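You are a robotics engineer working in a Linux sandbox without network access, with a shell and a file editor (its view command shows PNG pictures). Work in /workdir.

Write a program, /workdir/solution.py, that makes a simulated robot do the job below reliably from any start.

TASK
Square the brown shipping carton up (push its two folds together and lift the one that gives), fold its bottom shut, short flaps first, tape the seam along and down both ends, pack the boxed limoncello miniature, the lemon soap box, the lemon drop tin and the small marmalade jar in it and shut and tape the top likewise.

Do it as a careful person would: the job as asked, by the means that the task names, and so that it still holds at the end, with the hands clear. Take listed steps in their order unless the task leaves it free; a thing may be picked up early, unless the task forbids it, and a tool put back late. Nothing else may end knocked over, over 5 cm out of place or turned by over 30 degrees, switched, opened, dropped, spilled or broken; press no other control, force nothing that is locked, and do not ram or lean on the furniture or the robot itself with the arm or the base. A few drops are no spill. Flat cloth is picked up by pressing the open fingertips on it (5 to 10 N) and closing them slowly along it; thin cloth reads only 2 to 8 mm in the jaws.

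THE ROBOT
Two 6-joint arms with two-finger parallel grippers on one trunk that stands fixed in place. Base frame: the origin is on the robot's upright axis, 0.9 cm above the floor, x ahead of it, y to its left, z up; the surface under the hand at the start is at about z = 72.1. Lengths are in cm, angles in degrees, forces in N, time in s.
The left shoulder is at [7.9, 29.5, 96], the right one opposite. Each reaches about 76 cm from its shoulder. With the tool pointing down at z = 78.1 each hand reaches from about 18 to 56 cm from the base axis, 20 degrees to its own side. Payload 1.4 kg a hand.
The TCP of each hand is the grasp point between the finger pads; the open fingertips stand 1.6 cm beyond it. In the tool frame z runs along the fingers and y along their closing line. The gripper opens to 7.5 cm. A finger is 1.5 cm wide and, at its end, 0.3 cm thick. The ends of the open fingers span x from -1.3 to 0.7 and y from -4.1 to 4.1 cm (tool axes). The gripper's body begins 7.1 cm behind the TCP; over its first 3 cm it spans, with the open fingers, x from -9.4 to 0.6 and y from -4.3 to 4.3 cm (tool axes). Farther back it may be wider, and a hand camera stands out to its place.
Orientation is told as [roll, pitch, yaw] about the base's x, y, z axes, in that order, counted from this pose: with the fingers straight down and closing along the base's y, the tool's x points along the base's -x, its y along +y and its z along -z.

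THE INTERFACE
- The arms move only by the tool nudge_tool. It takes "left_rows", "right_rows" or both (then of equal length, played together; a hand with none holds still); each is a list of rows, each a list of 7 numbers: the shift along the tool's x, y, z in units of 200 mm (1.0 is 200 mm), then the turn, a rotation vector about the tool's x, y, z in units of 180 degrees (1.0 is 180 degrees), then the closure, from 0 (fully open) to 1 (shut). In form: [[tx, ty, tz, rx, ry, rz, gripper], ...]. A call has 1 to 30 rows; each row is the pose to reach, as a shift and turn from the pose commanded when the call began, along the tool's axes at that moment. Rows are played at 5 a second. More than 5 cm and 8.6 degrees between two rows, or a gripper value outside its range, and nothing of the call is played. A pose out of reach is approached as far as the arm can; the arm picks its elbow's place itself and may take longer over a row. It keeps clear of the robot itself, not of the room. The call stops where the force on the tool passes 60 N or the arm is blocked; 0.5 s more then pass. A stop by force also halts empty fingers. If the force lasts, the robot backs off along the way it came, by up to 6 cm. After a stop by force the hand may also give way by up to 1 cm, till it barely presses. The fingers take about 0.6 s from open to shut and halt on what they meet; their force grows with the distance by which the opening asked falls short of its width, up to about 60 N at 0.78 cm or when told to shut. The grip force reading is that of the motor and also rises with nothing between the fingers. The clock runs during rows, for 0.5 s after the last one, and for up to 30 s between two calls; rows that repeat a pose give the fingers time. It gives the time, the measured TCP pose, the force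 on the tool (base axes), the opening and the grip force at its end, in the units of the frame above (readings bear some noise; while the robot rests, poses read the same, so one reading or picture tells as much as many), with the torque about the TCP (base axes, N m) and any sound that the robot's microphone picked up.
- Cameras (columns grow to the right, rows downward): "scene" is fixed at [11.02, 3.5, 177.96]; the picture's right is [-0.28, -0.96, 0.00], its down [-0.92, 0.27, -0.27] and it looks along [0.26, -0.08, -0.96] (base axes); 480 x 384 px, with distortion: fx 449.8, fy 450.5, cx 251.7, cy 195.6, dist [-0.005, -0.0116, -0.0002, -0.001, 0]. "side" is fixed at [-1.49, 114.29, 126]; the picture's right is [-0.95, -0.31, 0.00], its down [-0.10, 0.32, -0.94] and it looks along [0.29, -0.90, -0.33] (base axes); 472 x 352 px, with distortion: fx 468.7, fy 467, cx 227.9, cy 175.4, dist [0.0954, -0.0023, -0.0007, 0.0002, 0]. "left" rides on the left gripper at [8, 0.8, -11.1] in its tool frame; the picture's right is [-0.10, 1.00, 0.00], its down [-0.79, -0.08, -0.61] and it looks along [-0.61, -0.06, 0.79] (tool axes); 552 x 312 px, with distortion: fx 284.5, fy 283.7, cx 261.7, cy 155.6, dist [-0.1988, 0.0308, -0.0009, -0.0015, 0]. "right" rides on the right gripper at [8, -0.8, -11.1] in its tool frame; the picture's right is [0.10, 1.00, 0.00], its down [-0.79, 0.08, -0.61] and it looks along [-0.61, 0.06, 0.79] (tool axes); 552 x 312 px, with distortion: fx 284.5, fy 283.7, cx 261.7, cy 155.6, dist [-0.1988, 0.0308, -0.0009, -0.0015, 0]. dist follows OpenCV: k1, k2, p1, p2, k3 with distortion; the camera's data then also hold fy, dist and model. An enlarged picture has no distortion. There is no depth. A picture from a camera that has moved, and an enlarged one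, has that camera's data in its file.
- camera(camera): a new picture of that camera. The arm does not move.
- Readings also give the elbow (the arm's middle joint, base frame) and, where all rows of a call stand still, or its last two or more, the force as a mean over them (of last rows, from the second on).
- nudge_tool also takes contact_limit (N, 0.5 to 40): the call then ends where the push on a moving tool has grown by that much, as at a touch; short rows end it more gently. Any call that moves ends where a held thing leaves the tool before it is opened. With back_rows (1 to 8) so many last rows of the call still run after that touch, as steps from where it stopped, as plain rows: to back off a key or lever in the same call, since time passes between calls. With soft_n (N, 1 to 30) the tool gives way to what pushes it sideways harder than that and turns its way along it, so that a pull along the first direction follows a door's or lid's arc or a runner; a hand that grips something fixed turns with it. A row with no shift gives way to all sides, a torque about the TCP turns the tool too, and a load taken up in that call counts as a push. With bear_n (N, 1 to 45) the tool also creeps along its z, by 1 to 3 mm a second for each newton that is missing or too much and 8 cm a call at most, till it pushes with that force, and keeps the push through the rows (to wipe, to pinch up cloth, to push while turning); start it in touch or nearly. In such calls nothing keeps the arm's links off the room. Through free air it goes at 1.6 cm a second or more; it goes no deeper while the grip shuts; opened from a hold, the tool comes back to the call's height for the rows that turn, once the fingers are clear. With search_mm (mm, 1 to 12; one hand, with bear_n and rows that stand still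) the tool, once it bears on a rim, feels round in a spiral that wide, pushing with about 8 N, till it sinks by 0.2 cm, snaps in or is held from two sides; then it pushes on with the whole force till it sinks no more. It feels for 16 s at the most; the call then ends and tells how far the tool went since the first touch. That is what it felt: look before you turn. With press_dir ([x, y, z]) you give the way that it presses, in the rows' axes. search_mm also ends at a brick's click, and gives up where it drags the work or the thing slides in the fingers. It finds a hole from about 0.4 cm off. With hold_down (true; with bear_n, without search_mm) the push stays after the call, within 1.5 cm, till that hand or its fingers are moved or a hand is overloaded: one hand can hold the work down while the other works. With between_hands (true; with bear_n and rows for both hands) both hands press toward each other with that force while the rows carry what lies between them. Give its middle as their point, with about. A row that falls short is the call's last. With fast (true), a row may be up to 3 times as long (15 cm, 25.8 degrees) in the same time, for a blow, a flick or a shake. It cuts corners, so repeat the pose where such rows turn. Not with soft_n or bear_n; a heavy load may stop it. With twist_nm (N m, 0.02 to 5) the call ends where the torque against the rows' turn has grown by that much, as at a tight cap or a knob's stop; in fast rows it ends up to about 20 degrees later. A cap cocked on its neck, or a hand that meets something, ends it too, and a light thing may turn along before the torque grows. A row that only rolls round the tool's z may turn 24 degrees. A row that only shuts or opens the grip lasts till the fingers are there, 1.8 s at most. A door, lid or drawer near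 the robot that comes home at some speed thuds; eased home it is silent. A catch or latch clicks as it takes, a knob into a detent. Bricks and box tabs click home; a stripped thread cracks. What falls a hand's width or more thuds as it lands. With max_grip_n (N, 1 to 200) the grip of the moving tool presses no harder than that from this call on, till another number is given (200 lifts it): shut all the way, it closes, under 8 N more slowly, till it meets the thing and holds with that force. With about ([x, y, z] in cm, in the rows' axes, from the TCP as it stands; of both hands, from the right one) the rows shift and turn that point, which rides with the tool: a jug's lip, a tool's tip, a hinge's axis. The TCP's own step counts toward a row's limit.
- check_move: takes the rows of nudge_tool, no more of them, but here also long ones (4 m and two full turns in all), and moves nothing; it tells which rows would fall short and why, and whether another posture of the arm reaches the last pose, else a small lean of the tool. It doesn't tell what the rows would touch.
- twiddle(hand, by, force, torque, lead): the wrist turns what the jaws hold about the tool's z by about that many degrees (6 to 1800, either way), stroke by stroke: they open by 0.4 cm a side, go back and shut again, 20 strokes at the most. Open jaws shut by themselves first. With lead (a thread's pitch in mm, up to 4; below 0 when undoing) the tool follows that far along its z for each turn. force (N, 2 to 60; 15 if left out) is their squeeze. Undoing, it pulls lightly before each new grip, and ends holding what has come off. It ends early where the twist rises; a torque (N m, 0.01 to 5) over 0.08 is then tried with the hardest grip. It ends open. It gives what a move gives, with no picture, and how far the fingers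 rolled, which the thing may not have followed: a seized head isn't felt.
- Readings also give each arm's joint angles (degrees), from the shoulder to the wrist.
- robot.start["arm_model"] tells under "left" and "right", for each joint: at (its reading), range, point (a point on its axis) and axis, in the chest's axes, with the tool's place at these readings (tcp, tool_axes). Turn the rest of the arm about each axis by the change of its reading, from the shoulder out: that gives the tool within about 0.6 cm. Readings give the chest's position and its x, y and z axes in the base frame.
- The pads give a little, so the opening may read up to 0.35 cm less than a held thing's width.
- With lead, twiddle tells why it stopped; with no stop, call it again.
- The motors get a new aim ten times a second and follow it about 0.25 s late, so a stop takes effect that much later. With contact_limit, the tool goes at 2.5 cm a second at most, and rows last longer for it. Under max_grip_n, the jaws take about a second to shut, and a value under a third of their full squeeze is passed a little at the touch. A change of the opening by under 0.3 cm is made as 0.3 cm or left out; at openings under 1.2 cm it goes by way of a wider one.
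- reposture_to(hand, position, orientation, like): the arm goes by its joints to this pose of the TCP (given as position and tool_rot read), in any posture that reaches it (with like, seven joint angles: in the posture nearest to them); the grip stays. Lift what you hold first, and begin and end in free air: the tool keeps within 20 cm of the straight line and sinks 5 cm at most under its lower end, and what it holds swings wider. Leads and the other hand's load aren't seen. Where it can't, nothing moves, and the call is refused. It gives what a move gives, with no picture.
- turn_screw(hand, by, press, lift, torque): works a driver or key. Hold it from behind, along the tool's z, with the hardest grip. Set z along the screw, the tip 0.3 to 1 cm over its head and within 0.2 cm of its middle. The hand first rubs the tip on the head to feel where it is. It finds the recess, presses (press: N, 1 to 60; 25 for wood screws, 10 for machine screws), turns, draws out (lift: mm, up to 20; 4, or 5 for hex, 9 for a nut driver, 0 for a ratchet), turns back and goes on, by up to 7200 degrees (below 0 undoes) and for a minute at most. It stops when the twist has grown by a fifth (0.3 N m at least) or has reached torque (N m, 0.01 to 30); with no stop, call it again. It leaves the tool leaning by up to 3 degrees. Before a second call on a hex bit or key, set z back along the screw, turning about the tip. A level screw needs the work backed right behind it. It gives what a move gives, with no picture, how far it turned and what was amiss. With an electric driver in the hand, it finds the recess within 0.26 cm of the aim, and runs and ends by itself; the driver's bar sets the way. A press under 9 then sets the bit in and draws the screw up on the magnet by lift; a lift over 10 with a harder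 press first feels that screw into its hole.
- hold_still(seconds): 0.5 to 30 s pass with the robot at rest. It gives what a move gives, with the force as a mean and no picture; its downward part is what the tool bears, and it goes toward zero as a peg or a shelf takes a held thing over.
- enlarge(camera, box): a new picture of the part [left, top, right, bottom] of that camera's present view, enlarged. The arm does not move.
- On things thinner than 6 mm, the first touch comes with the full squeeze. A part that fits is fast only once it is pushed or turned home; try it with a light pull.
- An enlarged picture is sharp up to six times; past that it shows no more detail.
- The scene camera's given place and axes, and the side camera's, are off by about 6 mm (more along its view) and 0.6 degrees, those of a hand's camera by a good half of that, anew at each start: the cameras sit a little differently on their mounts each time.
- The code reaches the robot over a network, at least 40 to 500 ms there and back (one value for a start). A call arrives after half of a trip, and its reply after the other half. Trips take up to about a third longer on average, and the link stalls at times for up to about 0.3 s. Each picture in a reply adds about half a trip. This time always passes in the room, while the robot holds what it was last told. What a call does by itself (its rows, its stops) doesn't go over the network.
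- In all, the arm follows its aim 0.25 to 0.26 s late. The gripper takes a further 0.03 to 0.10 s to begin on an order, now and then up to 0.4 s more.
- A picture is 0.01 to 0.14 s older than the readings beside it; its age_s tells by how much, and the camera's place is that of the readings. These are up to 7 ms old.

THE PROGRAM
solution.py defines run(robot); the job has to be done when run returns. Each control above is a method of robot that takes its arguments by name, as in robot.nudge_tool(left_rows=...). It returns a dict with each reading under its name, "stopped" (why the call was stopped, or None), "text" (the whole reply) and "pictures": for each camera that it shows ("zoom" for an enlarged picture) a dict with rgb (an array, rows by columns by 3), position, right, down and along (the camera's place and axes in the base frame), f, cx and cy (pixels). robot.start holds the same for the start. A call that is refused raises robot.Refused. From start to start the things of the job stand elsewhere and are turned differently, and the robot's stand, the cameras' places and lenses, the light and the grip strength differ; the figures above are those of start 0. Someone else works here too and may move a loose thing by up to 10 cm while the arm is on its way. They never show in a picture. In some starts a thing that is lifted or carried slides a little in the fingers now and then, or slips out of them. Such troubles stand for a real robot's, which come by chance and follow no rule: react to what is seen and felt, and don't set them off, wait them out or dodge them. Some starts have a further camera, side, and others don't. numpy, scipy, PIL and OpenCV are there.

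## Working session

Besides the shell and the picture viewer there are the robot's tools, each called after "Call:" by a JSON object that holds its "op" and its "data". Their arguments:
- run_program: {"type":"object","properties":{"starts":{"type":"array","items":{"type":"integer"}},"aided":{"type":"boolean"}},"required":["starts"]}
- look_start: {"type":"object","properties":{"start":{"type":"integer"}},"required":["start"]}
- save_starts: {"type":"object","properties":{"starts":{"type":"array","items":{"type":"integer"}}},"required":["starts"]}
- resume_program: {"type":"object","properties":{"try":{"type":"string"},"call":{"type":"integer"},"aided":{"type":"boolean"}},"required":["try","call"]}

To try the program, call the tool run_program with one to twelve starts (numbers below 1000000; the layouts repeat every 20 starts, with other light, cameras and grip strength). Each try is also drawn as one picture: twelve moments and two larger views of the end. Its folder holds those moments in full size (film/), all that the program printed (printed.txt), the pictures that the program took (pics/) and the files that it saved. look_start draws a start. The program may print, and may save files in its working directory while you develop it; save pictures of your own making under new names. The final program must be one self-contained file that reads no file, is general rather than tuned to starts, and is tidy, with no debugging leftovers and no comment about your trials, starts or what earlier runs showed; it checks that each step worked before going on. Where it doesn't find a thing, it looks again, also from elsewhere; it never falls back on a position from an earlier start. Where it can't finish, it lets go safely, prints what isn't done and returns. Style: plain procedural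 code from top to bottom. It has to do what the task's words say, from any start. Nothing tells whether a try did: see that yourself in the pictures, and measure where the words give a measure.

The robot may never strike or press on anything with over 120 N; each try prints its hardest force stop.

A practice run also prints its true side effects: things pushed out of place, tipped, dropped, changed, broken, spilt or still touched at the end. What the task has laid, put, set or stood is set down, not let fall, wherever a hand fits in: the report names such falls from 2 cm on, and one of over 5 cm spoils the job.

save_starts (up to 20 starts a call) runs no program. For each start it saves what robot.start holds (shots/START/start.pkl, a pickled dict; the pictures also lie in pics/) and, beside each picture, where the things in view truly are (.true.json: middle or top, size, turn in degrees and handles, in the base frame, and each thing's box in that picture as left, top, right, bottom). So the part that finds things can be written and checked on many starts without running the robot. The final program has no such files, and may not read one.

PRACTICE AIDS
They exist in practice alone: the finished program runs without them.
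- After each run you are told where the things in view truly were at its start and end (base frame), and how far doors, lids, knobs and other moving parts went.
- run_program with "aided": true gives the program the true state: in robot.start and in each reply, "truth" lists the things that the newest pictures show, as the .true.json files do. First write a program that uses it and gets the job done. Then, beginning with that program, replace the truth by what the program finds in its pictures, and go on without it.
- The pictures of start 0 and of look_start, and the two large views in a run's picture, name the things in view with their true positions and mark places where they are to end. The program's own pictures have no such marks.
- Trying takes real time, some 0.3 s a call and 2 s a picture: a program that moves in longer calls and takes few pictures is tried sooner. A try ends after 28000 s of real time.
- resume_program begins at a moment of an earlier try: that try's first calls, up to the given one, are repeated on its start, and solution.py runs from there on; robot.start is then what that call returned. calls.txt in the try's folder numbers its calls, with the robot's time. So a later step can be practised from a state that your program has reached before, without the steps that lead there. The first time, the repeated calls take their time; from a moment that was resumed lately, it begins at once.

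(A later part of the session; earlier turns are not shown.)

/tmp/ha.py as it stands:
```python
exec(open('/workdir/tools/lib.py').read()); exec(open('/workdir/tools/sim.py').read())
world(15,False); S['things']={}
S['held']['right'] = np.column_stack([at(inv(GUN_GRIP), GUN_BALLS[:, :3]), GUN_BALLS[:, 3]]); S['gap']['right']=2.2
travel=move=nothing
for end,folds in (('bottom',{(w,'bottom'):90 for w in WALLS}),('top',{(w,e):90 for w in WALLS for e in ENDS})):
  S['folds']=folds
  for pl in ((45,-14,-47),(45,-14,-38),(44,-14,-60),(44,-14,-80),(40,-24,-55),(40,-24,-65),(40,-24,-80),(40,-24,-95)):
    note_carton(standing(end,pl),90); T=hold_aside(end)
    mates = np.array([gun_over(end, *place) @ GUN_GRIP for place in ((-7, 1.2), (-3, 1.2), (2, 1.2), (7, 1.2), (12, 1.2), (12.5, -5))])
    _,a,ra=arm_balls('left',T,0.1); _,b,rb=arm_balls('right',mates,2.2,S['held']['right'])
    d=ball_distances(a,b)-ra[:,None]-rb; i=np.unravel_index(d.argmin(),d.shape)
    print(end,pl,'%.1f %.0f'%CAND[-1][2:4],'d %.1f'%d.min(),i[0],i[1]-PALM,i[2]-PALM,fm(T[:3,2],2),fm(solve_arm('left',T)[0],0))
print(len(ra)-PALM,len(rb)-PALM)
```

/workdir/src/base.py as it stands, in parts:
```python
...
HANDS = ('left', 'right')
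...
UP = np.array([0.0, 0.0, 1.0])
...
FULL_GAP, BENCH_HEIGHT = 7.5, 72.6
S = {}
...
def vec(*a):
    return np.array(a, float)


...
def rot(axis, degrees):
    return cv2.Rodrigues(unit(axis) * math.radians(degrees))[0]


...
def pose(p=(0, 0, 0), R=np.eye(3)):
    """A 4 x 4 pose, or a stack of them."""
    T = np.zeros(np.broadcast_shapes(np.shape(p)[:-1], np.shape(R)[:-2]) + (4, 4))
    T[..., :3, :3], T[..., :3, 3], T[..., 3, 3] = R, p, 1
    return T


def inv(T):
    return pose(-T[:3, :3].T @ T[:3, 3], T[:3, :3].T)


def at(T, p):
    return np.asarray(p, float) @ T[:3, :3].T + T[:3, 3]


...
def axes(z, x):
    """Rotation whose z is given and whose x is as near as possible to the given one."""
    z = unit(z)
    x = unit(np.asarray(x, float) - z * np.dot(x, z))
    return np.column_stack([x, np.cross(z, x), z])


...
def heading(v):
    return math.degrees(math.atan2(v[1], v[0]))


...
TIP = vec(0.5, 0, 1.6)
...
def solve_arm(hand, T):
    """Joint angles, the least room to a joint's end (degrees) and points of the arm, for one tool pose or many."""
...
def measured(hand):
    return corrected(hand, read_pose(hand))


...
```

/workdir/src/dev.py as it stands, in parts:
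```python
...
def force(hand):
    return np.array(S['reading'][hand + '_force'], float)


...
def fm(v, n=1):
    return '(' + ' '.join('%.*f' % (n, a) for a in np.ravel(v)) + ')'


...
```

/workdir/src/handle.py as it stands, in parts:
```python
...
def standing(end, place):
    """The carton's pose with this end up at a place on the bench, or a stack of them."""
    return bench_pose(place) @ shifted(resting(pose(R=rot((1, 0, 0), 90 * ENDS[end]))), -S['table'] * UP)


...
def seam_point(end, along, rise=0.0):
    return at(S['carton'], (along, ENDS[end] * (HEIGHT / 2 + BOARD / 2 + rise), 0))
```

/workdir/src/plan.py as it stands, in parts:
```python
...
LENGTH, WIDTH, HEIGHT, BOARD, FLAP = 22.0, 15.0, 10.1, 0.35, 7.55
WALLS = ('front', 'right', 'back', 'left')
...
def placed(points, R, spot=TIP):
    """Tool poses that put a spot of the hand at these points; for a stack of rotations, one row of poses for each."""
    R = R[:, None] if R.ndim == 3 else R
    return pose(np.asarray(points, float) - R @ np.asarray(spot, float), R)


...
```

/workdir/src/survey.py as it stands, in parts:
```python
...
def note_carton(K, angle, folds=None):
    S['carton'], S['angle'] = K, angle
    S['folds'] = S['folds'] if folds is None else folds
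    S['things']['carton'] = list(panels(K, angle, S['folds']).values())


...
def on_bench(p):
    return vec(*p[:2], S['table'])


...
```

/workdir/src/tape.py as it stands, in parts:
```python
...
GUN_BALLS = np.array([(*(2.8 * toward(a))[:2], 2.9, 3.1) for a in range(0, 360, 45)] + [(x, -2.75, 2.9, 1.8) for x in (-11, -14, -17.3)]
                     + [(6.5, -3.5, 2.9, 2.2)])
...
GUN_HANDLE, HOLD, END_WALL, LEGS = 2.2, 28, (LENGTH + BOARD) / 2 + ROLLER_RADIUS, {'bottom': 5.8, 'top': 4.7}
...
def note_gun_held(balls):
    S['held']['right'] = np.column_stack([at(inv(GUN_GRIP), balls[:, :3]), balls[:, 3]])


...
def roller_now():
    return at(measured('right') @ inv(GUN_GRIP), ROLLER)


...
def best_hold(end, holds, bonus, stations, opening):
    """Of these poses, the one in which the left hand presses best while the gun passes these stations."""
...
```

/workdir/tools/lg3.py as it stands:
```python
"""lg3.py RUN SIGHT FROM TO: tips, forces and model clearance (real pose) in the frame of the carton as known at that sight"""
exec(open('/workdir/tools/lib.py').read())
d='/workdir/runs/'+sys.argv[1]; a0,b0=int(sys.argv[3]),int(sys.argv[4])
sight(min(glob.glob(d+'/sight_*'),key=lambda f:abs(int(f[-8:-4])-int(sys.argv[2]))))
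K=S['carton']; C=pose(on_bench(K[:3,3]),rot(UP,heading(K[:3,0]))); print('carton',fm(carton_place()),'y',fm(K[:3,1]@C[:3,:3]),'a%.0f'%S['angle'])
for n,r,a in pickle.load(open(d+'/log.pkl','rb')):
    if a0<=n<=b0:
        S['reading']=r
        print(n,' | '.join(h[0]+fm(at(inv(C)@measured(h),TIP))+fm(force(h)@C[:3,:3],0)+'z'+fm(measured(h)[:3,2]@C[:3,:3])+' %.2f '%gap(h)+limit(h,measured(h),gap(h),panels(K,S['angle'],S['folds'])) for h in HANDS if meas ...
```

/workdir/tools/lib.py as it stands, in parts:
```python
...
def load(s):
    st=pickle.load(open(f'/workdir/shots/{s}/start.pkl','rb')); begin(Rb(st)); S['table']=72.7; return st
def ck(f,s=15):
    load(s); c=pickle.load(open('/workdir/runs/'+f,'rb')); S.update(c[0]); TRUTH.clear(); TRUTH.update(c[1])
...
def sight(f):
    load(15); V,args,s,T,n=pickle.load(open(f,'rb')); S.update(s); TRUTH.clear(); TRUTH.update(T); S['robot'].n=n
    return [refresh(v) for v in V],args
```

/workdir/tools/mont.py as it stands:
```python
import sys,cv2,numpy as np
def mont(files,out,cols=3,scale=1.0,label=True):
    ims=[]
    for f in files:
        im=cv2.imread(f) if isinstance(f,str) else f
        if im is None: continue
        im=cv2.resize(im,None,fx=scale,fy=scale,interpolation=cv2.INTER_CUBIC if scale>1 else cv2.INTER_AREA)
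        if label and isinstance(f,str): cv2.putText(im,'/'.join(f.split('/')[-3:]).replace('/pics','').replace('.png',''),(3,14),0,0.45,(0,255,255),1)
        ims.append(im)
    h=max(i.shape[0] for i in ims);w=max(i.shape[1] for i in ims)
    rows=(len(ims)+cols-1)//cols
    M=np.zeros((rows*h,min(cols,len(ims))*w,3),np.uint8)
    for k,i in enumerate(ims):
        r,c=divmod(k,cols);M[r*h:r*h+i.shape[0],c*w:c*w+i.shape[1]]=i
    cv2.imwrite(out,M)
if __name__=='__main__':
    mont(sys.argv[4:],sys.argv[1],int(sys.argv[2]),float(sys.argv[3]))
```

```bash
cd /workdir && cat > tools/lg5.py <<'E'
"""lg5.py RUN FROM TO: fingertips near the table in the base frame (before any sight)"""
exec(open('/workdir/tools/lib.py').read())
d=sys.argv[1]; a0,b0=int(sys.argv[2]),int(sys.argv[3]); ck(d+'/ck_1.pkl')
for n,r,a in pickle.load(open('/workdir/runs/'+d+'/log.pkl','rb')):
    if a0<=n<=b0:
        S['reading']=r
        o=[h[0]+fm(at(measured(h),TIP)-S['table']*UP)+fm(force(h),0)+' xz %.2f yz %.2f'%tuple(measured(h)[2,:2]) for h in HANDS if at(measured(h),TIP)[2]<S['table']+3]
        if o: print(n,' | '.join(o))
E
python3 tools/lg5.py 104_start108 5 70; echo; python3 tools/lg5.py 104_start100 5 50
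```

```text
10 l(29.2 -2.2 1.1)(0 0 6) xz -0.05 yz 0.36 | r(41.5 -23.7 1.2)(-1 -2 8) xz 0.12 yz -0.13
11 l(30.6 -2.1 1.2)(-6 3 6) xz -0.04 yz 0.34 | r(41.2 -24.4 1.2)(3 6 6) xz 0.10 yz -0.10
12 l(35.1 -2.3 1.4)(-1 2 3) xz -0.02 yz 0.39 | r(40.4 -26.5 1.1)(4 6 6) xz 0.10 yz -0.11
13 l(37.4 -3.1 1.4)(-3 4 3) xz -0.03 yz 0.39 | r(39.4 -28.0 1.2)(5 4 5) xz 0.10 yz -0.12
14 l(38.4 -3.9 1.3)(-4 4 3) xz -0.03 yz 0.36 | r(34.5 -30.4 1.1)(1 -0 0) xz 0.22 yz -0.17
15 l(41.3 -6.1 1.4)(-4 4 1) xz -0.06 yz 0.38 | r(34.7 -30.4 0.3)(-2 -1 2) xz 0.17 yz -0.17
17 l(43.5 -7.4 1.3)(-4 3 2) xz -0.07 yz 0.39 | r(35.0 -30.1 0.2)(2 0 1) xz 0.12 yz -0.15
19 l(44.2 -7.3 1.3)(0 -1 2) xz -0.08 yz 0.40 | r(35.0 -30.0 0.2)(4 -1 1) xz 0.11 yz -0.15
21 l(44.1 -7.2 1.2)(-4 3 4) xz -0.07 yz 0.40 | r(34.9 -30.0 0.2)(-0 -2 1) xz 0.12 yz -0.15
35 l(31.0 0.8 0.9)(0 -1 6) xz -0.04 yz 0.21 | r(41.8 -26.3 1.1)(0 -0 8) xz 0.06 yz -0.20
37 l(31.5 0.8 1.0)(-3 3 3) xz -0.03 yz 0.20 | r(40.3 -27.1 1.1)(7 4 7) xz 0.05 yz -0.15
39 l(32.2 0.6 1.0)(-3 -2 4) xz -0.03 yz 0.21 | r(31.4 -28.8 0.5)(2 -0 -1) xz 0.04 yz -0.34
41 l(33.0 0.3 1.0)(-5 3 4) xz -0.03 yz 0.22 | r(32.3 -29.5 0.2)(1 -0 -0) xz 0.03 yz -0.21
43 l(34.1 -0.5 1.1)(-7 7 5) xz -0.04 yz 0.23 | r(29.2 -29.5 0.3)(1 -0 -2) xz 0.04 yz -0.20
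44 l(35.0 -1.4 1.1)(-3 4 4) xz -0.04 yz 0.23 | r(26.1 -29.4 0.5)(3 1 -3) xz 0.05 yz -0.20
45 l(35.4 -2.4 1.1)(-5 5 5) xz -0.04 yz 0.23 | r(22.9 -29.0 0.6)(2 0 -1) xz 0.06 yz -0.20
46 l(35.6 -3.0 1.1)(-1 3 3) xz -0.05 yz 0.23 | r(22.9 -29.0 0.6)(1 0 -2) xz 0.06 yz -0.20
47 l(35.6 -3.0 1.1)(-2 4 6) xz -0.06 yz 0.23 | r(22.9 -29.0 0.7)(1 -0 -1) xz 0.06 yz -0.20
57 l(31.1 0.8 1.0)(0 0 5) xz 0.04 yz 0.19 | r(41.7 -26.3 1.1)(1 -0 7) xz 0.06 yz -0.20
59 l(31.5 0.9 1.1)(-4 1 4) xz 0.05 yz 0.19 | r(40.4 -27.2 1.1)(6 2 5) xz 0.05 yz -0.14
61 l(32.2 0.6 1.1)(-4 0 4) xz 0.05 yz 0.19 | r(31.4 -28.9 0.5)(0 -0 2) xz 0.05 yz -0.34
63 l(33.4 -0.3 1.1)(-3 4 1) xz 0.04 yz 0.21 | r(31.8 -29.4 0.2)(2 0 -0) xz 0.03 yz -0.23
65 l(35.0 -2.0 1.2)(-3 3 1) xz 0.01 yz 0.25 | r(29.5 -29.6 0.2)(3 1 -2) xz 0.04 yz -0.19
67 l(35.2 -2.4 1.2)(1 -1 4) xz 0.03 yz 0.23 | r(26.0 -29.4 0.4)(2 0 -2) xz 0.05 yz -0.20
69 l(35.2 -2.4 1.2)(-4 6 6) xz 0.06 yz 0.21 | r(22.9 -29.2 0.6)(1 1 -1) xz 0.05 yz -0.20
70 l(35.1 -2.5 1.2)(2 -2 4) xz 0.06 yz 0.21 | r(22.9 -29.1 0.6)(1 1 -1) xz 0.06 yz -0.20

12 l(26.5 -0.0 1.4)(-0 1 1) xz -0.00 yz 0.15 | r(37.7 -26.7 1.6)(-0 0 3) xz 0.11 yz -0.06
14 l(29.6 -1.8 1.9)(-1 1 -0) xz -0.06 yz 0.21 | r(41.2 -27.1 2.1)(-1 -1 1) xz 0.11 yz -0.14
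16 l(30.5 -1.5 1.6)(-1 1 -0) xz -0.02 yz 0.20 | r(42.4 -28.0 1.9)(-4 -1 2) xz 0.11 yz -0.13
18 l(32.0 -1.8 1.6)(-1 3 1) xz -0.01 yz 0.20 | r(43.6 -28.6 1.8)(-3 -0 2) xz 0.12 yz -0.12
20 l(33.5 -2.4 1.6)(-2 2 0) xz -0.01 yz 0.20 | r(45.1 -29.2 1.7)(-3 -0 1) xz 0.12 yz -0.12
22 l(35.0 -3.1 1.4)(2 -4 -2) xz -0.01 yz 0.19 | r(46.7 -29.7 1.7)(-2 1 0) xz 0.12 yz -0.12
24 l(36.5 -3.5 1.3)(-3 4 0) xz -0.01 yz 0.19 | r(48.1 -30.4 1.6)(-3 1 -0) xz 0.13 yz -0.12
26 l(36.6 -3.7 1.4)(-2 2 0) xz -0.01 yz 0.19 | r(48.3 -30.4 1.6)(-4 -1 -0) xz 0.12 yz -0.12
28 l(36.6 -3.7 1.4)(-1 2 1) xz -0.01 yz 0.19 | r(48.3 -30.3 1.6)(-1 -0 1) xz 0.12 yz -0.12
42 l(26.4 -0.1 1.4)(0 -0 0) xz 0.00 yz 0.16 | r(37.9 -26.6 1.6)(-1 -1 1) xz 0.11 yz -0.07
44 l(29.5 -1.8 1.8)(-2 2 1) xz -0.05 yz 0.21 | r(41.4 -27.3 2.0)(-4 1 1) xz 0.10 yz -0.14
46 l(30.5 -1.5 1.6)(-2 1 1) xz -0.02 yz 0.20 | r(42.3 -27.9 1.9)(-4 -1 2) xz 0.12 yz -0.12
48 l(31.9 -1.8 1.5)(-3 4 1) xz -0.01 yz 0.19 | r(43.5 -28.6 1.7)(-6 -1 1) xz 0.12 yz -0.11
50 l(33.5 -2.7 1.4)(-3 5 1) xz -0.01 yz 0.20 | r(45.2 -29.3 1.7)(1 1 -0) xz 0.12 yz -0.11
```

```bash
cd /workdir && python3 tools/lg3.py 104_start103 326 348 364 | sed 's/ [a-zA-Z]*:-*[0-9]*=-*[0-9.]*//g' | cut -c1-200; grep -n -B3 -A8 "gives way" runs/099_start16/log.txt | cut -c1-140;  python3 tools/lg3.py 099_start16 940 955 972 | sed 's/ [a-zA-Z]*:-*[0-9]*=-*[0-9.]*//g' | cut -c1-200
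```

```text
carton (46.4 -15.7 -45.6) y (0.0 0.0 -1.0) a87
348 r(28.6 -41.2 1.0)(-0 -0 1)z(0.1 0.3 -0.9) 6.99 
349 r(28.5 -41.2 0.9)(0 -1 1)z(0.1 0.3 -0.9) 2.17 
350 r(28.4 -40.9 7.6)(1 0 -4)z(0.1 0.3 -0.9) 2.17 
351 l(-3.2 -1.7 27.3)(-7 1 -1)z(0.8 0.0 -0.6) 7.49 | r(28.4 -40.9 7.6)(1 -1 -5)z(0.1 0.3 -0.9) 2.17 
352 l(-3.2 -1.8 22.3)(0 0 2)z(0.8 0.0 -0.6) 7.49 | r(28.4 -40.9 7.6)(1 0 -5)z(0.1 0.3 -0.9) 2.17 
353 l(-3.8 -1.7 19.5)(0 0 7)z(0.7 0.0 -0.7) 7.49 | r(28.4 -40.9 7.6)(0 -1 -4)z(0.1 0.3 -0.9) 2.17 
354 l(-3.3 -2.2 17.5)(-1 1 14)z(0.8 -0.0 -0.7) 7.49 | r(28.4 -40.9 7.6)(-0 0 -4)z(0.1 0.3 -0.9) 2.17 
355 l(-3.6 -1.8 17.0)(2 -0 19)z(0.7 0.0 -0.7) 7.49 | r(28.4 -40.9 7.6)(1 -0 -5)z(0.1 0.3 -0.9) 2.17 
356 l(-3.6 -1.9 17.0)(0 -1 19)z(0.7 0.0 -0.7) 7.49 | r(28.4 -40.9 7.6)(0 0 -5)z(0.1 0.3 -0.9) 2.17 
357 l(-3.6 -1.9 17.0)(1 0 19)z(0.7 0.0 -0.7) 7.49 | r(25.7 -4.9 27.1)(2 1 -4)z(0.4 0.8 -0.4) 2.17 
358 l(-3.6 -1.9 17.0)(1 0 18)z(0.7 0.0 -0.7) 7.49 | r(15.4 1.0 32.1)(4 3 -3)z(0.1 0.9 -0.3) 2.17 
359 l(-3.6 -1.9 17.0)(0 -0 18)z(0.7 0.0 -0.7) 7.49 | r(12.4 0.9 30.5)(-2 -2 -5)z(0.1 0.9 -0.3) 2.17 
360 l(-3.6 -1.9 17.0)(1 -0 19)z(0.7 0.0 -0.7) 7.49 | r(11.6 1.0 30.3)(5 -0 -4)z(0.0 0.9 -0.3) 2.17 
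361 l(-3.6 -1.9 17.0)(0 -0 19)z(0.7 0.0 -0.7) 7.49 | r(9.4 1.1 29.2)(3 1 -5)z(-0.0 0.9 -0.3) 2.17 
362 l(-3.6 -1.9 17.0)(0 0 18)z(0.7 0.0 -0.7) 7.49 | r(8.5 1.0 28.8)(6 1 -4)z(-0.0 0.9 -0.4) 2.17 
363 l(-3.6 -1.9 17.0)(0 0 19)z(0.7 0.0 -0.7) 7.49 | r(14.7 1.0 30.6)(-5 -3 -7)z(0.1 0.9 -0.3) 2.17 
93-   close gun 0.71 (0.7 -0.2) 1
94-   gun grip 2.2
95-   hold 2.9 share 0.82 aim 13.3 real 5.5 (48 51 69 21 83 -8)
96:Trouble: the carton gives way to the tape gun
97-   FAILED [973] roll:1876 < tape_seam:1935 < tape_end:2048
98-   [980] heard: snap
99-[987] take_stock: (48 -18 -47) a89  sh0.85 | a90 
100-   seam (0.0 -0.0 -0.0 -0.0 0.0 -0.0 -0.0 -0.0 -0.0)
101-[989] tape_end: (48 -18 -47) a89 (89 91) sh0.87 | a90 bt=90 ft=90
102-   close gun 0.71 (0.7 -0.2) 1
103-   gun grip 2.18
104-   hold 2.9 share 0.82 aim 13.3 real 5.5 (48 51 69 21 83 -8)
carton (47.8 -18.2 -46.6) y (0.0 0.0 1.0) a89
955 r(30.0 -25.9 1.3)(-0 -1 2)z(0.1 0.3 -0.9) 6.99 
956 r(30.3 -25.9 1.3)(0 -0 1)z(0.1 0.3 -0.9) 2.20 
957 r(29.9 -25.7 7.6)(-0 0 -5)z(0.0 0.3 -0.9) 2.18 
958 l(-4.2 0.8 19.9)(-10 1 -2)z(0.6 -0.1 -0.8) 7.50 | r(29.9 -25.7 7.6)(-1 0 -4)z(0.0 0.3 -0.9) 2.18 
959 l(-4.0 0.8 15.4)(2 -0 1)z(0.6 -0.1 -0.8) 7.50 | r(29.9 -25.7 7.6)(-1 0 -4)z(0.0 0.3 -0.9) 2.18 
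960 l(-4.6 0.6 12.5)(-6 -1 7)z(0.6 -0.1 -0.8) 7.50 | r(29.9 -25.7 7.6)(1 1 -5)z(0.0 0.3 -0.9) 2.18 
961 l(-4.9 0.3 10.3)(1 -0 14)z(0.6 -0.1 -0.8) 7.40 | r(29.9 -25.7 7.6)(-0 0 -5)z(0.0 0.3 -0.9) 2.18 
962 l(-5.2 0.3 9.7)(-2 -1 20)z(0.6 -0.1 -0.8) 7.38 | r(29.9 -25.7 7.6)(-1 -0 -5)z(0.0 0.3 -0.9) 2.18 
963 l(-5.3 0.3 9.6)(-1 -0 21)z(0.6 -0.1 -0.8) 7.38 | r(29.9 -25.7 7.6)(-0 0 -4)z(0.0 0.3 -0.9) 2.18 
964 l(-5.3 0.3 9.6)(-1 -2 22)z(0.6 -0.1 -0.8) 7.38 | r(23.7 -1.1 26.6)(7 3 -3)z(0.3 0.9 -0.3) 2.18 
965 l(-5.3 0.3 9.6)(-3 -1 23)z(0.6 -0.1 -0.8) 7.38 | r(14.8 2.1 24.7)(4 2 -3)z(0.1 0.9 -0.3) 2.18 
966 l(-5.3 0.3 9.6)(-2 -2 22)z(0.6 -0.1 -0.8) 7.38 | r(11.9 2.1 24.1)(4 2 -3)z(0.1 0.9 -0.3) 2.18 
967 l(-5.3 0.3 9.6)(-2 -2 24)z(0.6 -0.1 -0.8) 7.38 | r(11.2 2.1 24.0)(5 0 -4)z(0.1 0.9 -0.3) 2.18 rip
968 l(-5.3 0.3 9.6)(-2 -2 22)z(0.6 -0.1 -0.8) 7.38 | r(11.2 2.1 24.5)(5 1 -6)z(0.1 0.9 -0.3) 2.18 rip
969 l(-5.3 0.3 9.6)(-3 -1 23)z(0.6 -0.1 -0.8) 7.38 | r(11.1 2.1 26.1)(4 1 -5)z(0.1 0.9 -0.3) 2.18 
970 l(-5.3 0.3 9.6)(-3 -1 22)z(0.6 -0.1 -0.8) 7.38 | r(11.2 1.9 27.4)(4 1 -6)z(0.1 0.9 -0.3) 2.18 rip
971 l(-5.3 0.3 9.6)(-3 -1 22)z(0.6 -0.1 -0.8) 7.40 | r(10.7 2.0 29.2)(2 -0 -3)z(0.0 0.9 -0.3) 2.18 rip
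972 l(-5.3 0.3 9.6)(-3 -2 22)z(0.6 -0.1 -0.8) 7.40 | r(10.6 0.5 26.4)(4 -0 -4)z(0.1 0.9 -0.4) 2.18 
```

```bash
cd /workdir && cat > tools/edge1.py <<'E'
exec(open('/workdir/tools/lib.py').read())
for d in sorted(sum((glob.glob('/workdir/runs/'+a+'*') for a in sys.argv[1:]),[])):
    try: log=pickle.load(open(d+'/log.pkl','rb'))
    except Exception: continue
    last=-99; cnt=0
    for i,(n,r,a) in enumerate(log):
        if 'rip' in str(r.get('heard')):
            if n>last+40 and cnt<2:
                cnt+=1
                fs=[f for f in glob.glob(d+'/sight_*') if int(f[-8:-4])>n]
                if fs:
                    sight(min(fs)); K=S['carton']; C=pose(on_bench(K[:3,3]),rot(UP,heading(K[:3,0]))); top=K[2,3]+HEIGHT/2+BOARD/2-S['table']; o=[]
                    for m,r2,a2 in log[i-1:i+9]:
                        S['reading']=r2; p=at(inv(C),roller_now())-top*UP; o.append('%.1f,%.1f'%(p[0],p[2]))
                        if p[0]<8: break
                    print(d[-8:],n,'B' if K[2,1]<0 else 'T','  '.join(o))
            last=n
E
python3 tools/edge1.py 099 104
```

```text
9_start1 433 B 11.8,-5.7  11.8,-5.1  11.8,-3.9  11.7,-2.6  12.3,-0.8  7.9,1.1
9_start1 545 B 11.8,-5.6  11.7,-5.3  11.7,-3.8  11.7,-2.4  12.2,-0.9  11.6,0.5  6.9,1.3
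_start10 411 B 11.6,-5.4  11.6,-4.2  11.6,-2.5  11.9,-0.7  11.0,1.1  8.8,1.0  8.8,1.0  8.6,1.0  8.2,1.0  8.2,1.0
_start10 1049 T 12.8,-4.5  12.0,-4.6  12.0,-4.1  12.1,-2.5  12.2,-1.3  11.4,0.8  9.4,0.7  9.3,0.7  8.8,0.8  7.7,0.8
_start11 431 B 13.0,-5.6  12.0,-5.5  12.0,-5.2  12.0,-3.8  12.0,-2.6  12.1,-1.3  7.2,0.8
_start13 408 B 11.3,-5.6  11.2,-5.2  11.2,-3.9  11.2,-2.6  11.6,-1.0  8.2,1.1  6.6,0.9
_start13 978 T 12.8,-4.5  11.7,-4.6  11.7,-3.9  11.7,-2.4  11.8,-1.2  11.5,0.4  7.3,1.3
_start14 365 B 12.9,-5.5  12.2,-5.5  12.1,-5.2  11.9,-3.9  11.9,-2.5  12.0,-1.0  7.2,0.7
_start14 961 T 11.3,-4.8  11.3,-4.3  11.2,-2.9  11.6,-1.2  6.8,0.6
_start16 398 B 11.2,-5.2  11.2,-3.8  11.2,-2.4  11.5,-1.0  10.7,1.0  7.5,1.4
_start16 967 T 12.8,-4.4  11.6,-4.6  11.5,-4.1  11.5,-2.4  11.7,-1.2  10.8,0.6  11.9,-1.9  10.7,4.4  10.6,4.3  10.6,4.3
_start18 396 B 11.6,-5.7  11.5,-5.2  11.4,-3.8  11.4,-2.7  11.8,-0.8  10.2,1.0  8.2,1.0  8.1,1.0  7.8,1.0
_start18 988 T 12.8,-4.4  11.7,-4.5  11.7,-3.9  11.7,-2.7  11.8,-1.2  10.9,0.6  9.4,0.8  9.3,0.8  8.7,0.8  7.6,0.8
_start19 471 B 11.4,-5.3  11.3,-3.9  11.3,-2.5  11.7,-0.8  9.6,1.2  7.4,1.0
_start19 1119 T 12.8,-4.6  11.7,-4.6  11.7,-4.1  11.7,-2.5  11.8,-1.2  11.5,0.4  6.6,1.4
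9_start3 345 B 13.0,-5.3  11.8,-5.6  11.7,-5.2  11.7,-3.7  11.7,-2.6  11.8,-1.0  7.3,0.9
9_start5 490 B 11.4,-5.7  11.3,-5.3  11.2,-3.9  11.2,-2.5  11.7,-0.9  9.1,1.1  7.1,0.9
start104 346 B 12.9,-5.6  12.3,-5.6  12.2,-5.3  12.2,-3.9  12.2,-2.6  12.3,-0.6  7.5,0.7
start105 365 B 11.6,-5.7  11.5,-5.2  11.5,-4.1  11.5,-2.6  11.9,-0.7  7.5,1.1
```

```bash
cd /workdir && cat > /tmp/p.py <<'E'
exec(open('/workdir/tools/lib.py').read())
sight('/workdir/runs/104_start103/sight_0326.pkl')
S['gap']={'left':7.5,'right':2.2}; S['offsets']={h:np.zeros(6) for h in HANDS}; S['things']={}; note_gun_held(GUN_BALLS); S['verbose']=1
for end,pl in [('bottom',(45,-15,-45)),('bottom',(42,-28,-54)),('bottom',(39,-25,-55)),('top',(46,-14,-44)),('top',(33,-24,-56))]:
  note_carton(standing(end,vec(*pl)),90,{} if end=='bottom' else {(w,'bottom'):90 for w in WALLS}); note_carton(standing(end,vec(*pl)),90); K=S['carton']; print(end,pl)
  for along in (-4.5,-6,-7.5,-9):
    turns = np.array([rot(UP, spin) @ rot(K[:3, 2], lean) @ axes(-UP, side * K[:3, 0]) for side in (1, -1) for lean in range(-50, 51, 2) for spin in (0, -12, 12)])
    holds = placed([seam_point(end, along, 0.2)], turns).reshape(-1, 4, 4)
    bonus = -2 * holds[:, 2, 2] - np.abs(holds[:, :3, 1] @ K[:3, 0]) + 10*np.minimum(holds[:,2,0]+0.3,0)
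    T, shut = best_hold(end, holds, bonus, [(-END_WALL, 1.2), (-7, 1.2)], FULL_GAP); print('        ',along,'xz %.2f room %.0f'%(T[2,0],solve_arm('left',T)[1]))
E
python3 /tmp/p.py | paste - - | head -60; python3 /tmp/p.py | tr '\n' ' ' | sed 's/bottom\|top/\n&/g; s/   */ /g' | sed 's/hold/\n   hold/g'
```

```text
bottom (45, -15, -45)	   hold 2.6 share 0.83 aim 11.5 real 5.2 (48 36 77 28 84 -7)
         -4.5 xz -0.64 room 46	   hold 2.5 share 0.91 aim 11.3 real 5.1 (48 36 75 33 85 -7)
         -6 xz -0.59 room 43	   hold 2.9 share 0.96 aim 11.8 real 5.7 (49 34 77 35 85 -7)
         -7.5 xz -0.56 room 46	   hold 2.9 share 1.00 aim 11.4 real 5.6 (49 35 75 41 86 -7)
         -9 xz -0.50 room 43	bottom (42, -28, -54)
   hold 2.9 share 0.70 aim 14.3 real 7.2 (59 52 53 26 94 4)	         -4.5 xz -0.74 room 18
   hold 2.9 share 0.75 aim 14.0 real 7.1 (59 52 51 33 94 4)	         -6 xz -0.69 room 16
   hold 2.7 share 0.81 aim 13.8 real 7.0 (59 52 48 39 93 4)	         -7.5 xz -0.64 room 14
   hold 2.9 share 0.84 aim 14.2 real 7.6 (59 50 52 40 93 4)	         -9 xz -0.62 room 17
bottom (39, -25, -55)	   hold 2.5 share 0.81 aim 11.8 real 5.2 (58 49 55 36 84 -7)
         -4.5 xz -0.64 room 20	   hold 2.9 share 0.85 aim 12.3 real 5.8 (58 46 58 38 85 -7)
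         -6 xz -0.62 room 23	   hold 2.8 share 0.93 aim 12.2 real 5.7 (59 47 56 44 85 -7)
         -7.5 xz -0.56 room 21	   hold 2.8 share 1.00 aim 12.0 real 5.6 (59 48 53 50 86 -7)
         -9 xz -0.50 room 18	top (46, -14, -44)
   hold 2.6 share 0.84 aim 12.7 real 5.2 (47 41 86 13 84 -7)	         -4.5 xz -0.64 room 60
   hold 2.5 share 0.92 aim 12.6 real 5.1 (47 40 85 19 85 -7)	         -6 xz -0.59 room 58
   hold 2.9 share 0.97 aim 13.0 real 5.7 (47 38 87 21 85 -7)	         -7.5 xz -0.56 room 62
   hold 2.9 share 1.00 aim 12.5 real 5.6 (48 38 86 26 86 -7)	         -9 xz -0.50 room 59
top (33, -24, -56)	   hold 2.6 share 0.83 aim 12.8 real 5.2 (63 43 83 14 87 -4)
         -4.5 xz -0.64 room 55	   hold 2.9 share 0.87 aim 13.2 real 5.7 (64 41 85 16 87 -3)
         -6 xz -0.62 room 59	   hold 2.9 share 0.86 aim 12.2 real 5.5 (64 40 84 22 88 -3)
         -7.5 xz -0.56 room 56	   hold 1.6 share 1.00 aim 11.0 real 4.2 (64 44 75 35 88 -3)
         -9 xz -0.44 room 43	

bottom (45, -15, -45) 
   hold 2.6 share 0.83 aim 11.5 real 5.2 (48 36 77 28 84 -7) -4.5 xz -0.64 room 46 
   hold 2.5 share 0.91 aim 11.3 real 5.1 (48 36 75 33 85 -7) -6 xz -0.59 room 43 
   hold 2.9 share 0.96 aim 11.8 real 5.7 (49 34 77 35 85 -7) -7.5 xz -0.56 room 46 
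   hold 2.9 share 1.00 aim 11.4 real 5.6 (49 35 75 41 86 -7) -9 xz -0.50 room 43 
bottom (42, -28, -54) 
   hold 2.9 share 0.70 aim 14.3 real 7.2 (59 52 53 26 94 4) -4.5 xz -0.74 room 18 
   hold 2.9 share 0.75 aim 14.0 real 7.1 (59 52 51 33 94 4) -6 xz -0.69 room 16 
   hold 2.7 share 0.81 aim 13.8 real 7.0 (59 52 48 39 93 4) -7.5 xz -0.64 room 14 
   hold 2.9 share 0.84 aim 14.2 real 7.6 (59 50 52 40 93 4) -9 xz -0.62 room 17 
bottom (39, -25, -55) 
   hold 2.5 share 0.81 aim 11.8 real 5.2 (58 49 55 36 84 -7) -4.5 xz -0.64 room 20 
   hold 2.9 share 0.85 aim 12.3 real 5.8 (58 46 58 38 85 -7) -6 xz -0.62 room 23 
   hold 2.8 share 0.93 aim 12.2 real 5.7 (59 47 56 44 85 -7) -7.5 xz -0.56 room 21 
   hold 2.8 share 1.00 aim 12.0 real 5.6 (59 48 53 50 86 -7) -9 xz -0.50 room 18 
top (46, -14, -44) 
   hold 2.6 share 0.84 aim 12.7 real 5.2 (47 41 86 13 84 -7) -4.5 xz -0.64 room 60 
   hold 2.5 share 0.92 aim 12.6 real 5.1 (47 40 85 19 85 -7) -6 xz -0.59 room 58 
   hold 2.9 share 0.97 aim 13.0 real 5.7 (47 38 87 21 85 -7) -7.5 xz -0.56 room 62 
   hold 2.9 share 1.00 aim 12.5 real 5.6 (48 38 86 26 86 -7) -9 xz -0.50 room 59 
top (33, -24, -56) 
   hold 2.6 share 0.83 aim 12.8 real 5.2 (63 43 83 14 87 -4) -4.5 xz -0.64 room 55 
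   hold 2.9 share 0.87 aim 13.2 real 5.7 (64 41 85 16 87 -3) -6 xz -0.62 room 59 
   hold 2.9 share 0.86 aim 12.2 real 5.5 (64 40 84 22 88 -3) -7.5 xz -0.56 room 56 
   hold 1.6 share 1.00 aim 11.0 real 4.2 (64 44 75 35 88 -3) -9 xz -0.44 room 43 
```

```bash
cd /workdir && python3 tools/ha.py 104 099_start1[0349]; grep -h "push " runs/099_*/log.txt runs/094_*/log.txt runs/104_*/log.txt | sort | uniq -c; grep -h -B1 -A1 "   push " runs/099_*/log.txt | cut -c1-50 | head -30; grep -h "   tape " runs/099_*/log.txt | tr '\n' ';'
```

```text
099_start10 443 bottom (-5.2 5.8 -1.0) z (0.47 -0.61 -0.64) x (-0.86 -0.46 -0.20) y (-0.18 0.65 -0.74) (-2 -1 26)
099_start10 1082 top    (-5.3 5.5 -1.0) z (0.50 -0.57 -0.65) x (-0.86 -0.33 -0.38) y (0.00 0.75 -0.66) (-1 -0 26)
099_start13 440 bottom (-5.6 6.1 -1.2) z (0.65 -0.54 -0.53) x (-0.74 -0.32 -0.58) y (0.14 0.78 -0.62) (-2 0 22)
099_start13 1007 top    (-5.7 5.7 -1.4) z (0.47 -0.60 -0.64) x (-0.88 -0.29 -0.38) y (0.04 0.74 -0.67) (0 -1 27)
099_start13 1008 top    (-5.7 5.7 -1.4) z (0.47 -0.60 -0.64) x (-0.88 -0.29 -0.38) y (0.04 0.74 -0.67) (1 -0 27)
099_start14 402 bottom (-5.0 5.8 -0.9) z (0.55 -0.73 -0.39) x (-0.83 -0.49 -0.25) y (-0.01 0.47 -0.88) (-2 -1 25)
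099_start14 990 top    (-5.1 6.2 -1.0) z (0.54 -0.56 -0.63) x (-0.84 -0.36 -0.40) y (-0.01 0.75 -0.66) (0 -1 26)
099_start19 504 bottom (-5.5 5.7 -1.1) z (0.53 -0.66 -0.53) x (-0.69 0.03 -0.73) y (0.50 0.75 -0.44) (-2 -2 24)
099_start19 1152 top    (-5.9 5.4 -1.3) z (0.50 -0.58 -0.64) x (-0.86 -0.34 -0.37) y (-0.00 0.74 -0.67) (-1 -1 26)
04_start104 379 bottom (-5.4 5.8 -1.3) z (0.50 -0.69 -0.53) x (-0.69 0.06 -0.72) y (0.53 0.73 -0.44) (-1 -2 25)
04_start105 398 bottom (-5.4 6.0 -0.9) z (0.63 -0.57 -0.52) x (-0.73 -0.22 -0.64) y (0.26 0.79 -0.56) (-2 -1 23)
     16    push 9.5
   hold 3.0 share 0.69 aim 13.5 real 6.6 (60 41 74
   push 9.5
   hold 2.6 share 0.92 aim 8.2 real 5.3 (40 56 50 
--
   hold 3.0 share 0.69 aim 13.5 real 6.6 (60 41 74
   push 9.5
   hold 2.6 share 0.92 aim 8.2 real 5.3 (40 57 50 
--
   hold 3.0 share 0.69 aim 13.5 real 6.6 (60 41 74
   push 9.5
   hold 2.6 share 0.92 aim 8.2 real 5.3 (40 57 49 
--
   hold 3.0 share 0.69 aim 13.5 real 6.6 (60 41 74
   push 9.5
   hold 2.6 share 0.92 aim 8.2 real 5.3 (40 57 49 
--
   hold 3.0 share 0.69 aim 13.5 real 6.6 (60 41 74
   push 9.5
   hold 2.6 share 0.92 aim 8.3 real 5.3 (40 57 49 
--
   hold 2.9 share 0.83 aim 12.0 real 5.5 (50 37 76
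   push 9.5
   hold 2.5 share 1.00 aim 8.4 real 5.5 (30 57 51 
--
   hold 3.0 share 0.69 aim 13.8 real 6.8 (59 44 71
   push 9.5
   hold 2.3 share 0.85 aim 7.1 real 5.3 (40 55 57 
--
   hold 2.9 share 0.82 aim 13.1 real 5.5 (47 47 74
   push 9.5
   tape 4 9 3 True 26;   tape 5 9 3 True 26;   tape 5 9 3 True 26;   tape 5 9 3 True 26;   tape 4 9 2 True 26;   tape 4 10 2 True 26;   tape 3 10 2 True 26;   tape 4 9 3 True 26;   tape 4 9 3 True 26;   tape 5 9 2 True 26;   tape 4 9 3 True 26;   tape 3 9 2 True 26;   tape 4 9 3 True 26;   tape 4 10 3 True 26;   tape 4 10 3 True 26;   tape 4 10 3 True 26;   tape 3 10 3 True 26;   tape 5 9 3 True 26;   tape 3 9 3 True 26;   tape 4 10 3 True 26;
```

```bash
cd /workdir && cat > tools/leg1.py <<'E'
exec(open('/workdir/tools/lib.py').read())
for d in sorted(sum((glob.glob('/workdir/runs/'+a+'*') for a in sys.argv[1:]),[])):
    try: log=pickle.load(open(d+'/log.pkl','rb'))
    except Exception: continue
    last=-99; cnt=0
    for i,(n,r,a) in enumerate(log):
        if r['left_force'][2]>15 and r['left_finger_gap']>7 and abs(r['right_finger_gap']-2.2)<.3:
            if n>last+30 and cnt<2:
                cnt+=1
                fs=[f for f in glob.glob(d+'/sight_*') if int(f[-8:-4])>n]
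                if fs:
                    try: sight(min(fs))
                    except Exception: continue
                    K=S['carton']; C=pose(on_bench(K[:3,3]),rot(UP,heading(K[:3,0]))); top=K[2,3]+HEIGHT/2+BOARD/2-S['table']; o=[]
                    for m,r2,a2 in log[i:i+16]:
                        S['reading']=r2; p=at(inv(C),roller_now())-top*UP
                        if p[0]<13.5 and p[2]<-1.5 and abs(p[1])<3: o.append('%.1f,%.1f F%.0f%s'%(p[0],p[2],force('right')@C[:3,0],'*'*str(r2.get('heard')).count('rip')+'S'*str(r2.get('heard')).count('snap')))
                    print(d[14:].replace('_start','/'),'B' if K[2,1]<0 else 'T',' | '.join(o))
            last=n
E
python3 tools/leg1.py 08 09 104
```

```text
080/0 B 13.0,-5.5 F3 | 11.8,-5.6 F8* | 11.8,-5.4 F7 | 11.8,-4.0 F8* | 11.8,-2.6 F8
080/0 B 12.9,-5.4 F2 | 12.0,-5.5 F8 | 11.9,-5.3 F6* | 11.9,-4.1 F7* | 11.9,-2.7 F8
080/11 B 12.8,-5.5 F1 | 11.9,-5.5 F6* | 11.8,-5.2 F7 | 11.8,-4.1 F7* | 11.8,-2.5 F9
080/11 T 12.8,-5.6 F1 | 11.7,-5.6 F8* | 11.7,-5.1 F7 | 11.7,-3.7 F7* | 11.7,-2.4 F7*
080/18 B 12.0,-5.4 F9 | 12.0,-5.0 F7 | 12.0,-3.9 F8 | 3.2,-2.8 F1 | 5.5,-1.7 F-0 | 5.9,-2.0 F0
080/19 B 12.7,-5.5 F5 | 11.8,-5.6 F7 | 11.8,-5.3 F7 | 11.7,-4.0 F7* | 11.7,-2.6 F6
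080/2 B 12.8,-5.4 F3 | 11.5,-5.6 F6 | 11.5,-5.2 F6 | 11.5,-3.8 F6* | 11.5,-2.5 F7*
080/4 B 12.9,-5.6 F4 | 12.0,-5.6 F8 | 11.6,-5.4 F7 | 11.5,-4.1 F7 | 11.5,-2.4 F6
080/5 B 12.8,-5.4 F2 | 11.7,-5.4 F6 | 11.6,-5.2 F7 | 11.6,-4.0 F6* | 11.5,-2.6 F7*
080/5 T 12.8,-5.6 F4 | 11.7,-5.5 F7* | 11.7,-5.2 F7 | 11.7,-3.7 F8* | 11.7,-2.5 F7*
080/7 B 12.7,-5.5 F3 | 12.0,-5.6 F7 | 12.0,-5.3 F7* | 11.9,-4.1 F7 | 11.9,-2.6 F8*
081/7 B 
081/7 B 
082/7 B 12.8,-5.3 F2 | 12.0,-5.5 F6 | 12.0,-5.2 F7 | 11.9,-3.9 F7* | 11.9,-2.4 F6*
082/7 B 12.9,-5.3 F-0 | 11.9,-5.3 F6 | 11.9,-5.1 F7 | 11.9,-4.1 F5* | 11.9,-2.7 F7*
083/10 B 12.9,-5.6 F5 | 11.8,-5.8 F5 | 11.8,-5.4 F6* | 11.8,-4.0 F6* | 11.8,-2.7 F7
083/10 T 12.7,-6.2 F4 | 11.8,-6.1 F7* | 11.8,-5.6 F7*S | 11.8,-3.8 F8* | 11.8,-2.4 F6*
083/13 B 12.8,-5.2 F3 | 11.5,-5.5 F8 | 11.5,-5.1 F7* | 11.4,-3.7 F4* | 11.4,-2.7 F7
083/13 T 13.0,-5.4 F2 | 11.5,-5.4 F6* | 11.4,-5.2 F7*S | 11.5,-3.7 F7* | 11.5,-2.3 F7
083/14 B 13.0,-5.5 F3 | 11.5,-5.6 F7* | 11.4,-5.3 F7 | 11.2,-4.0 F6* | 11.2,-2.6 F6
083/14 T 13.0,-5.6 F2 | 11.9,-5.5 F7* | 7.8,-6.4 F6*S | 7.8,-4.3 F7 | 7.8,-2.8 F5 | 7.9,-3.0 F3*S | 4.3,-3.8 F1 | 5.5,-3.5 F0 | 5.0,-3.5 F1
083/15 B 12.8,-5.5 F0 | 11.5,-5.5 F6 | 11.2,-5.3 F5* | 11.1,-4.2 F6 | 11.1,-2.7 F7*
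083/15 T 12.8,-5.8 F3 | 11.6,-5.6 F7* | 11.6,-5.2 F6 | 11.6,-3.7 F6* | 11.6,-2.5 F6
083/16 B 13.0,-5.4 F4 | 11.5,-5.5 F8 | 11.5,-5.2 F6* | 11.5,-3.9 F6* | 11.4,-2.6 F7
083/17 B 13.0,-5.7 F5 | 12.3,-5.6 F6 | 12.2,-5.2 F8* | 12.2,-4.0 F8* | 12.2,-2.6 F8
083/17 T 13.0,-5.7 F2 | 12.2,-5.6 F9* | 12.2,-5.1 F7 | 12.2,-3.6 F8* | 12.2,-2.4 F7*
083/2 B 12.9,-5.4 F2 | 7.6,-6.4 F5 | 7.6,-5.5 F5 | 7.6,-3.9 F5* | 7.6,-2.4 F4
083/2 B 13.0,-5.4 F-2 | 11.8,-5.4 F7* | 11.8,-5.1 F6 | 11.8,-4.0 F7* | 11.8,-2.6 F8
083/6 B 12.9,-5.6 F2 | 11.6,-5.8 F3* | 11.6,-5.2 F8 | 11.6,-4.0 F9* | 11.6,-2.7 F6
083/6 T 12.7,-5.7 F3 | 11.4,-5.6 F8***SS | 11.4,-5.3 F8*S | 11.5,-3.7 F6* | 11.4,-2.4 F7
083/8 B 13.0,-5.6 F2 | 11.9,-5.6 F7* | 11.9,-5.2 F8 | 11.8,-4.1 F7* | 11.8,-2.5 F8
083/8 T 12.8,-5.7 F4 | 11.8,-5.7 F6* | 11.8,-5.1 F8 | 11.8,-3.9 F9* | 11.8,-2.4 F8*
095/0 B 13.3,-5.5 F3 | 12.5,-5.6 F7* | 12.5,-5.2 F6 | 12.5,-3.8 F7* | 12.5,-2.5 F7
095/0 T 12.9,-4.5 F1 | 12.2,-4.6 F6** | 10.6,-4.5 F6 | 10.6,-2.9 F5*
095/2 B 12.9,-5.5 F5 | 11.7,-5.7 F7 | 11.6,-5.7 F8 | 11.0,-6.0 F10 | 10.9,-5.3 F8* | 10.9,-3.8 F8* | 10.9,-2.5 F8
095/9 B 12.7,-5.4 F3 | 11.6,-5.6 F6 | 11.4,-5.7 F8 | 11.1,-5.7 F9 | 11.0,-5.4 F8 | 11.0,-4.0 F8* | 11.0,-2.5 F8*
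096/2 T 12.9,-4.3 F4 | 11.6,-4.5 F4* | 11.6,-3.9 F6* | 11.7,-2.5 F8
098/7 B 13.0,-5.4 F2 | 12.0,-5.6 F10 | 11.8,-5.7 F7 | 11.7,-5.8 F8 | 11.6,-5.3 F8 | 11.6,-3.8 F9* | 11.5,-2.5 F10
098/7 T 12.8,-4.4 F3 | 12.0,-4.4 F5* | 12.0,-4.0 F6 | 12.0,-2.6 F6*
099/1 B 12.8,-5.3 F3 | 12.2,-5.6 F6 | 12.0,-5.6 F9 | 11.8,-5.7 F7 | 11.8,-5.1 F9* | 11.8,-3.9 F10* | 11.7,-2.6 F9
099/1 B 12.9,-5.3 F4 | 12.1,-5.5 F7 | 12.0,-5.5 F9 | 11.8,-5.6 F8 | 11.7,-5.3 F8* | 11.7,-3.8 F8* | 11.7,-2.4 F10
099/10 B 12.8,-5.6 F4 | 12.1,-5.7 F-0 | 11.9,-5.7 F8 | 11.7,-5.9 F7 | 11.6,-5.4 F8 | 11.6,-4.2 F10* | 11.6,-2.5 F9*
099/10 T 12.8,-4.5 F1 | 12.0,-4.6 F7* | 12.0,-4.1 F5 | 12.1,-2.5 F6*
099/11 B 13.0,-5.6 F2 | 12.0,-5.5 F9* | 12.0,-5.2 F6 | 12.0,-3.8 F6* | 12.0,-2.6 F6
099/13 B 12.8,-5.4 F3 | 11.6,-5.6 F4 | 11.5,-5.6 F6 | 11.3,-5.6 F9 | 11.2,-5.2 F9* | 11.2,-3.9 F8* | 11.2,-2.6 F9
099/13 T 12.8,-4.5 F3 | 11.7,-4.6 F5* | 11.7,-3.9 F9* | 11.7,-2.4 F5
099/14 B 12.9,-5.5 F3 | 12.2,-5.5 F7* | 12.1,-5.2 F5 | 11.9,-3.9 F6* | 11.9,-2.5 F5
099/14 T 12.8,-4.8 F4 | 12.0,-4.7 F7 | 11.9,-4.7 F7 | 11.3,-4.8 F9 | 11.3,-4.3 F8* | 11.2,-2.9 F8
099/16 B 12.8,-5.4 F6 | 11.6,-5.5 F6 | 11.4,-5.6 F7 | 11.2,-5.6 F9 | 11.2,-5.2 F8 | 11.2,-3.8 F8* | 11.2,-2.4 F8
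099/16 T 12.8,-4.4 F4 | 11.6,-4.6 F5* | 11.5,-4.1 F5* | 11.5,-2.4 F4
099/18 B 12.7,-5.4 F3 | 11.9,-5.5 F6 | 11.8,-5.7 F8 | 11.6,-5.7 F7 | 11.5,-5.2 F8* | 11.4,-3.8 F8* | 11.4,-2.7 F8
099/18 T 12.8,-4.4 F3 | 11.7,-4.5 F7* | 11.7,-3.9 F5* | 11.7,-2.7 F6
099/19 B 12.7,-5.3 F3 | 11.9,-5.5 F9 | 11.7,-5.6 F7 | 11.5,-5.7 F10 | 11.4,-5.3 F9 | 11.3,-3.9 F7* | 11.3,-2.5 F11
099/19 T 12.8,-4.6 F2 | 11.7,-4.6 F6* | 11.7,-4.1 F6 | 11.7,-2.5 F6*
099/3 B 13.0,-5.3 F5 | 11.8,-5.6 F6* | 11.7,-5.2 F6 | 11.7,-3.7 F6* | 11.7,-2.6 F6
099/5 B 13.0,-5.4 F2 | 11.8,-5.6 F5 | 11.6,-5.6 F8 | 11.4,-5.7 F8 | 11.3,-5.3 F10* | 11.2,-3.9 F8* | 11.2,-2.5 F8
104/103 B 13.1,-5.4 F-2 | 11.9,-5.7 F5 | 7.8,-6.6 F3 | 5.9,-6.9 F6
104/104 B 12.9,-5.6 F2 | 12.3,-5.6 F6* | 12.2,-5.3 F6 | 12.2,-3.9 F6* | 12.2,-2.6 F6
104/105 B 12.9,-5.5 F4 | 11.9,-5.6 F5 | 11.8,-5.7 F7 | 11.6,-5.7 F10 | 11.5,-5.2 F9* | 11.5,-4.1 F9* | 11.5,-2.6 F8
```

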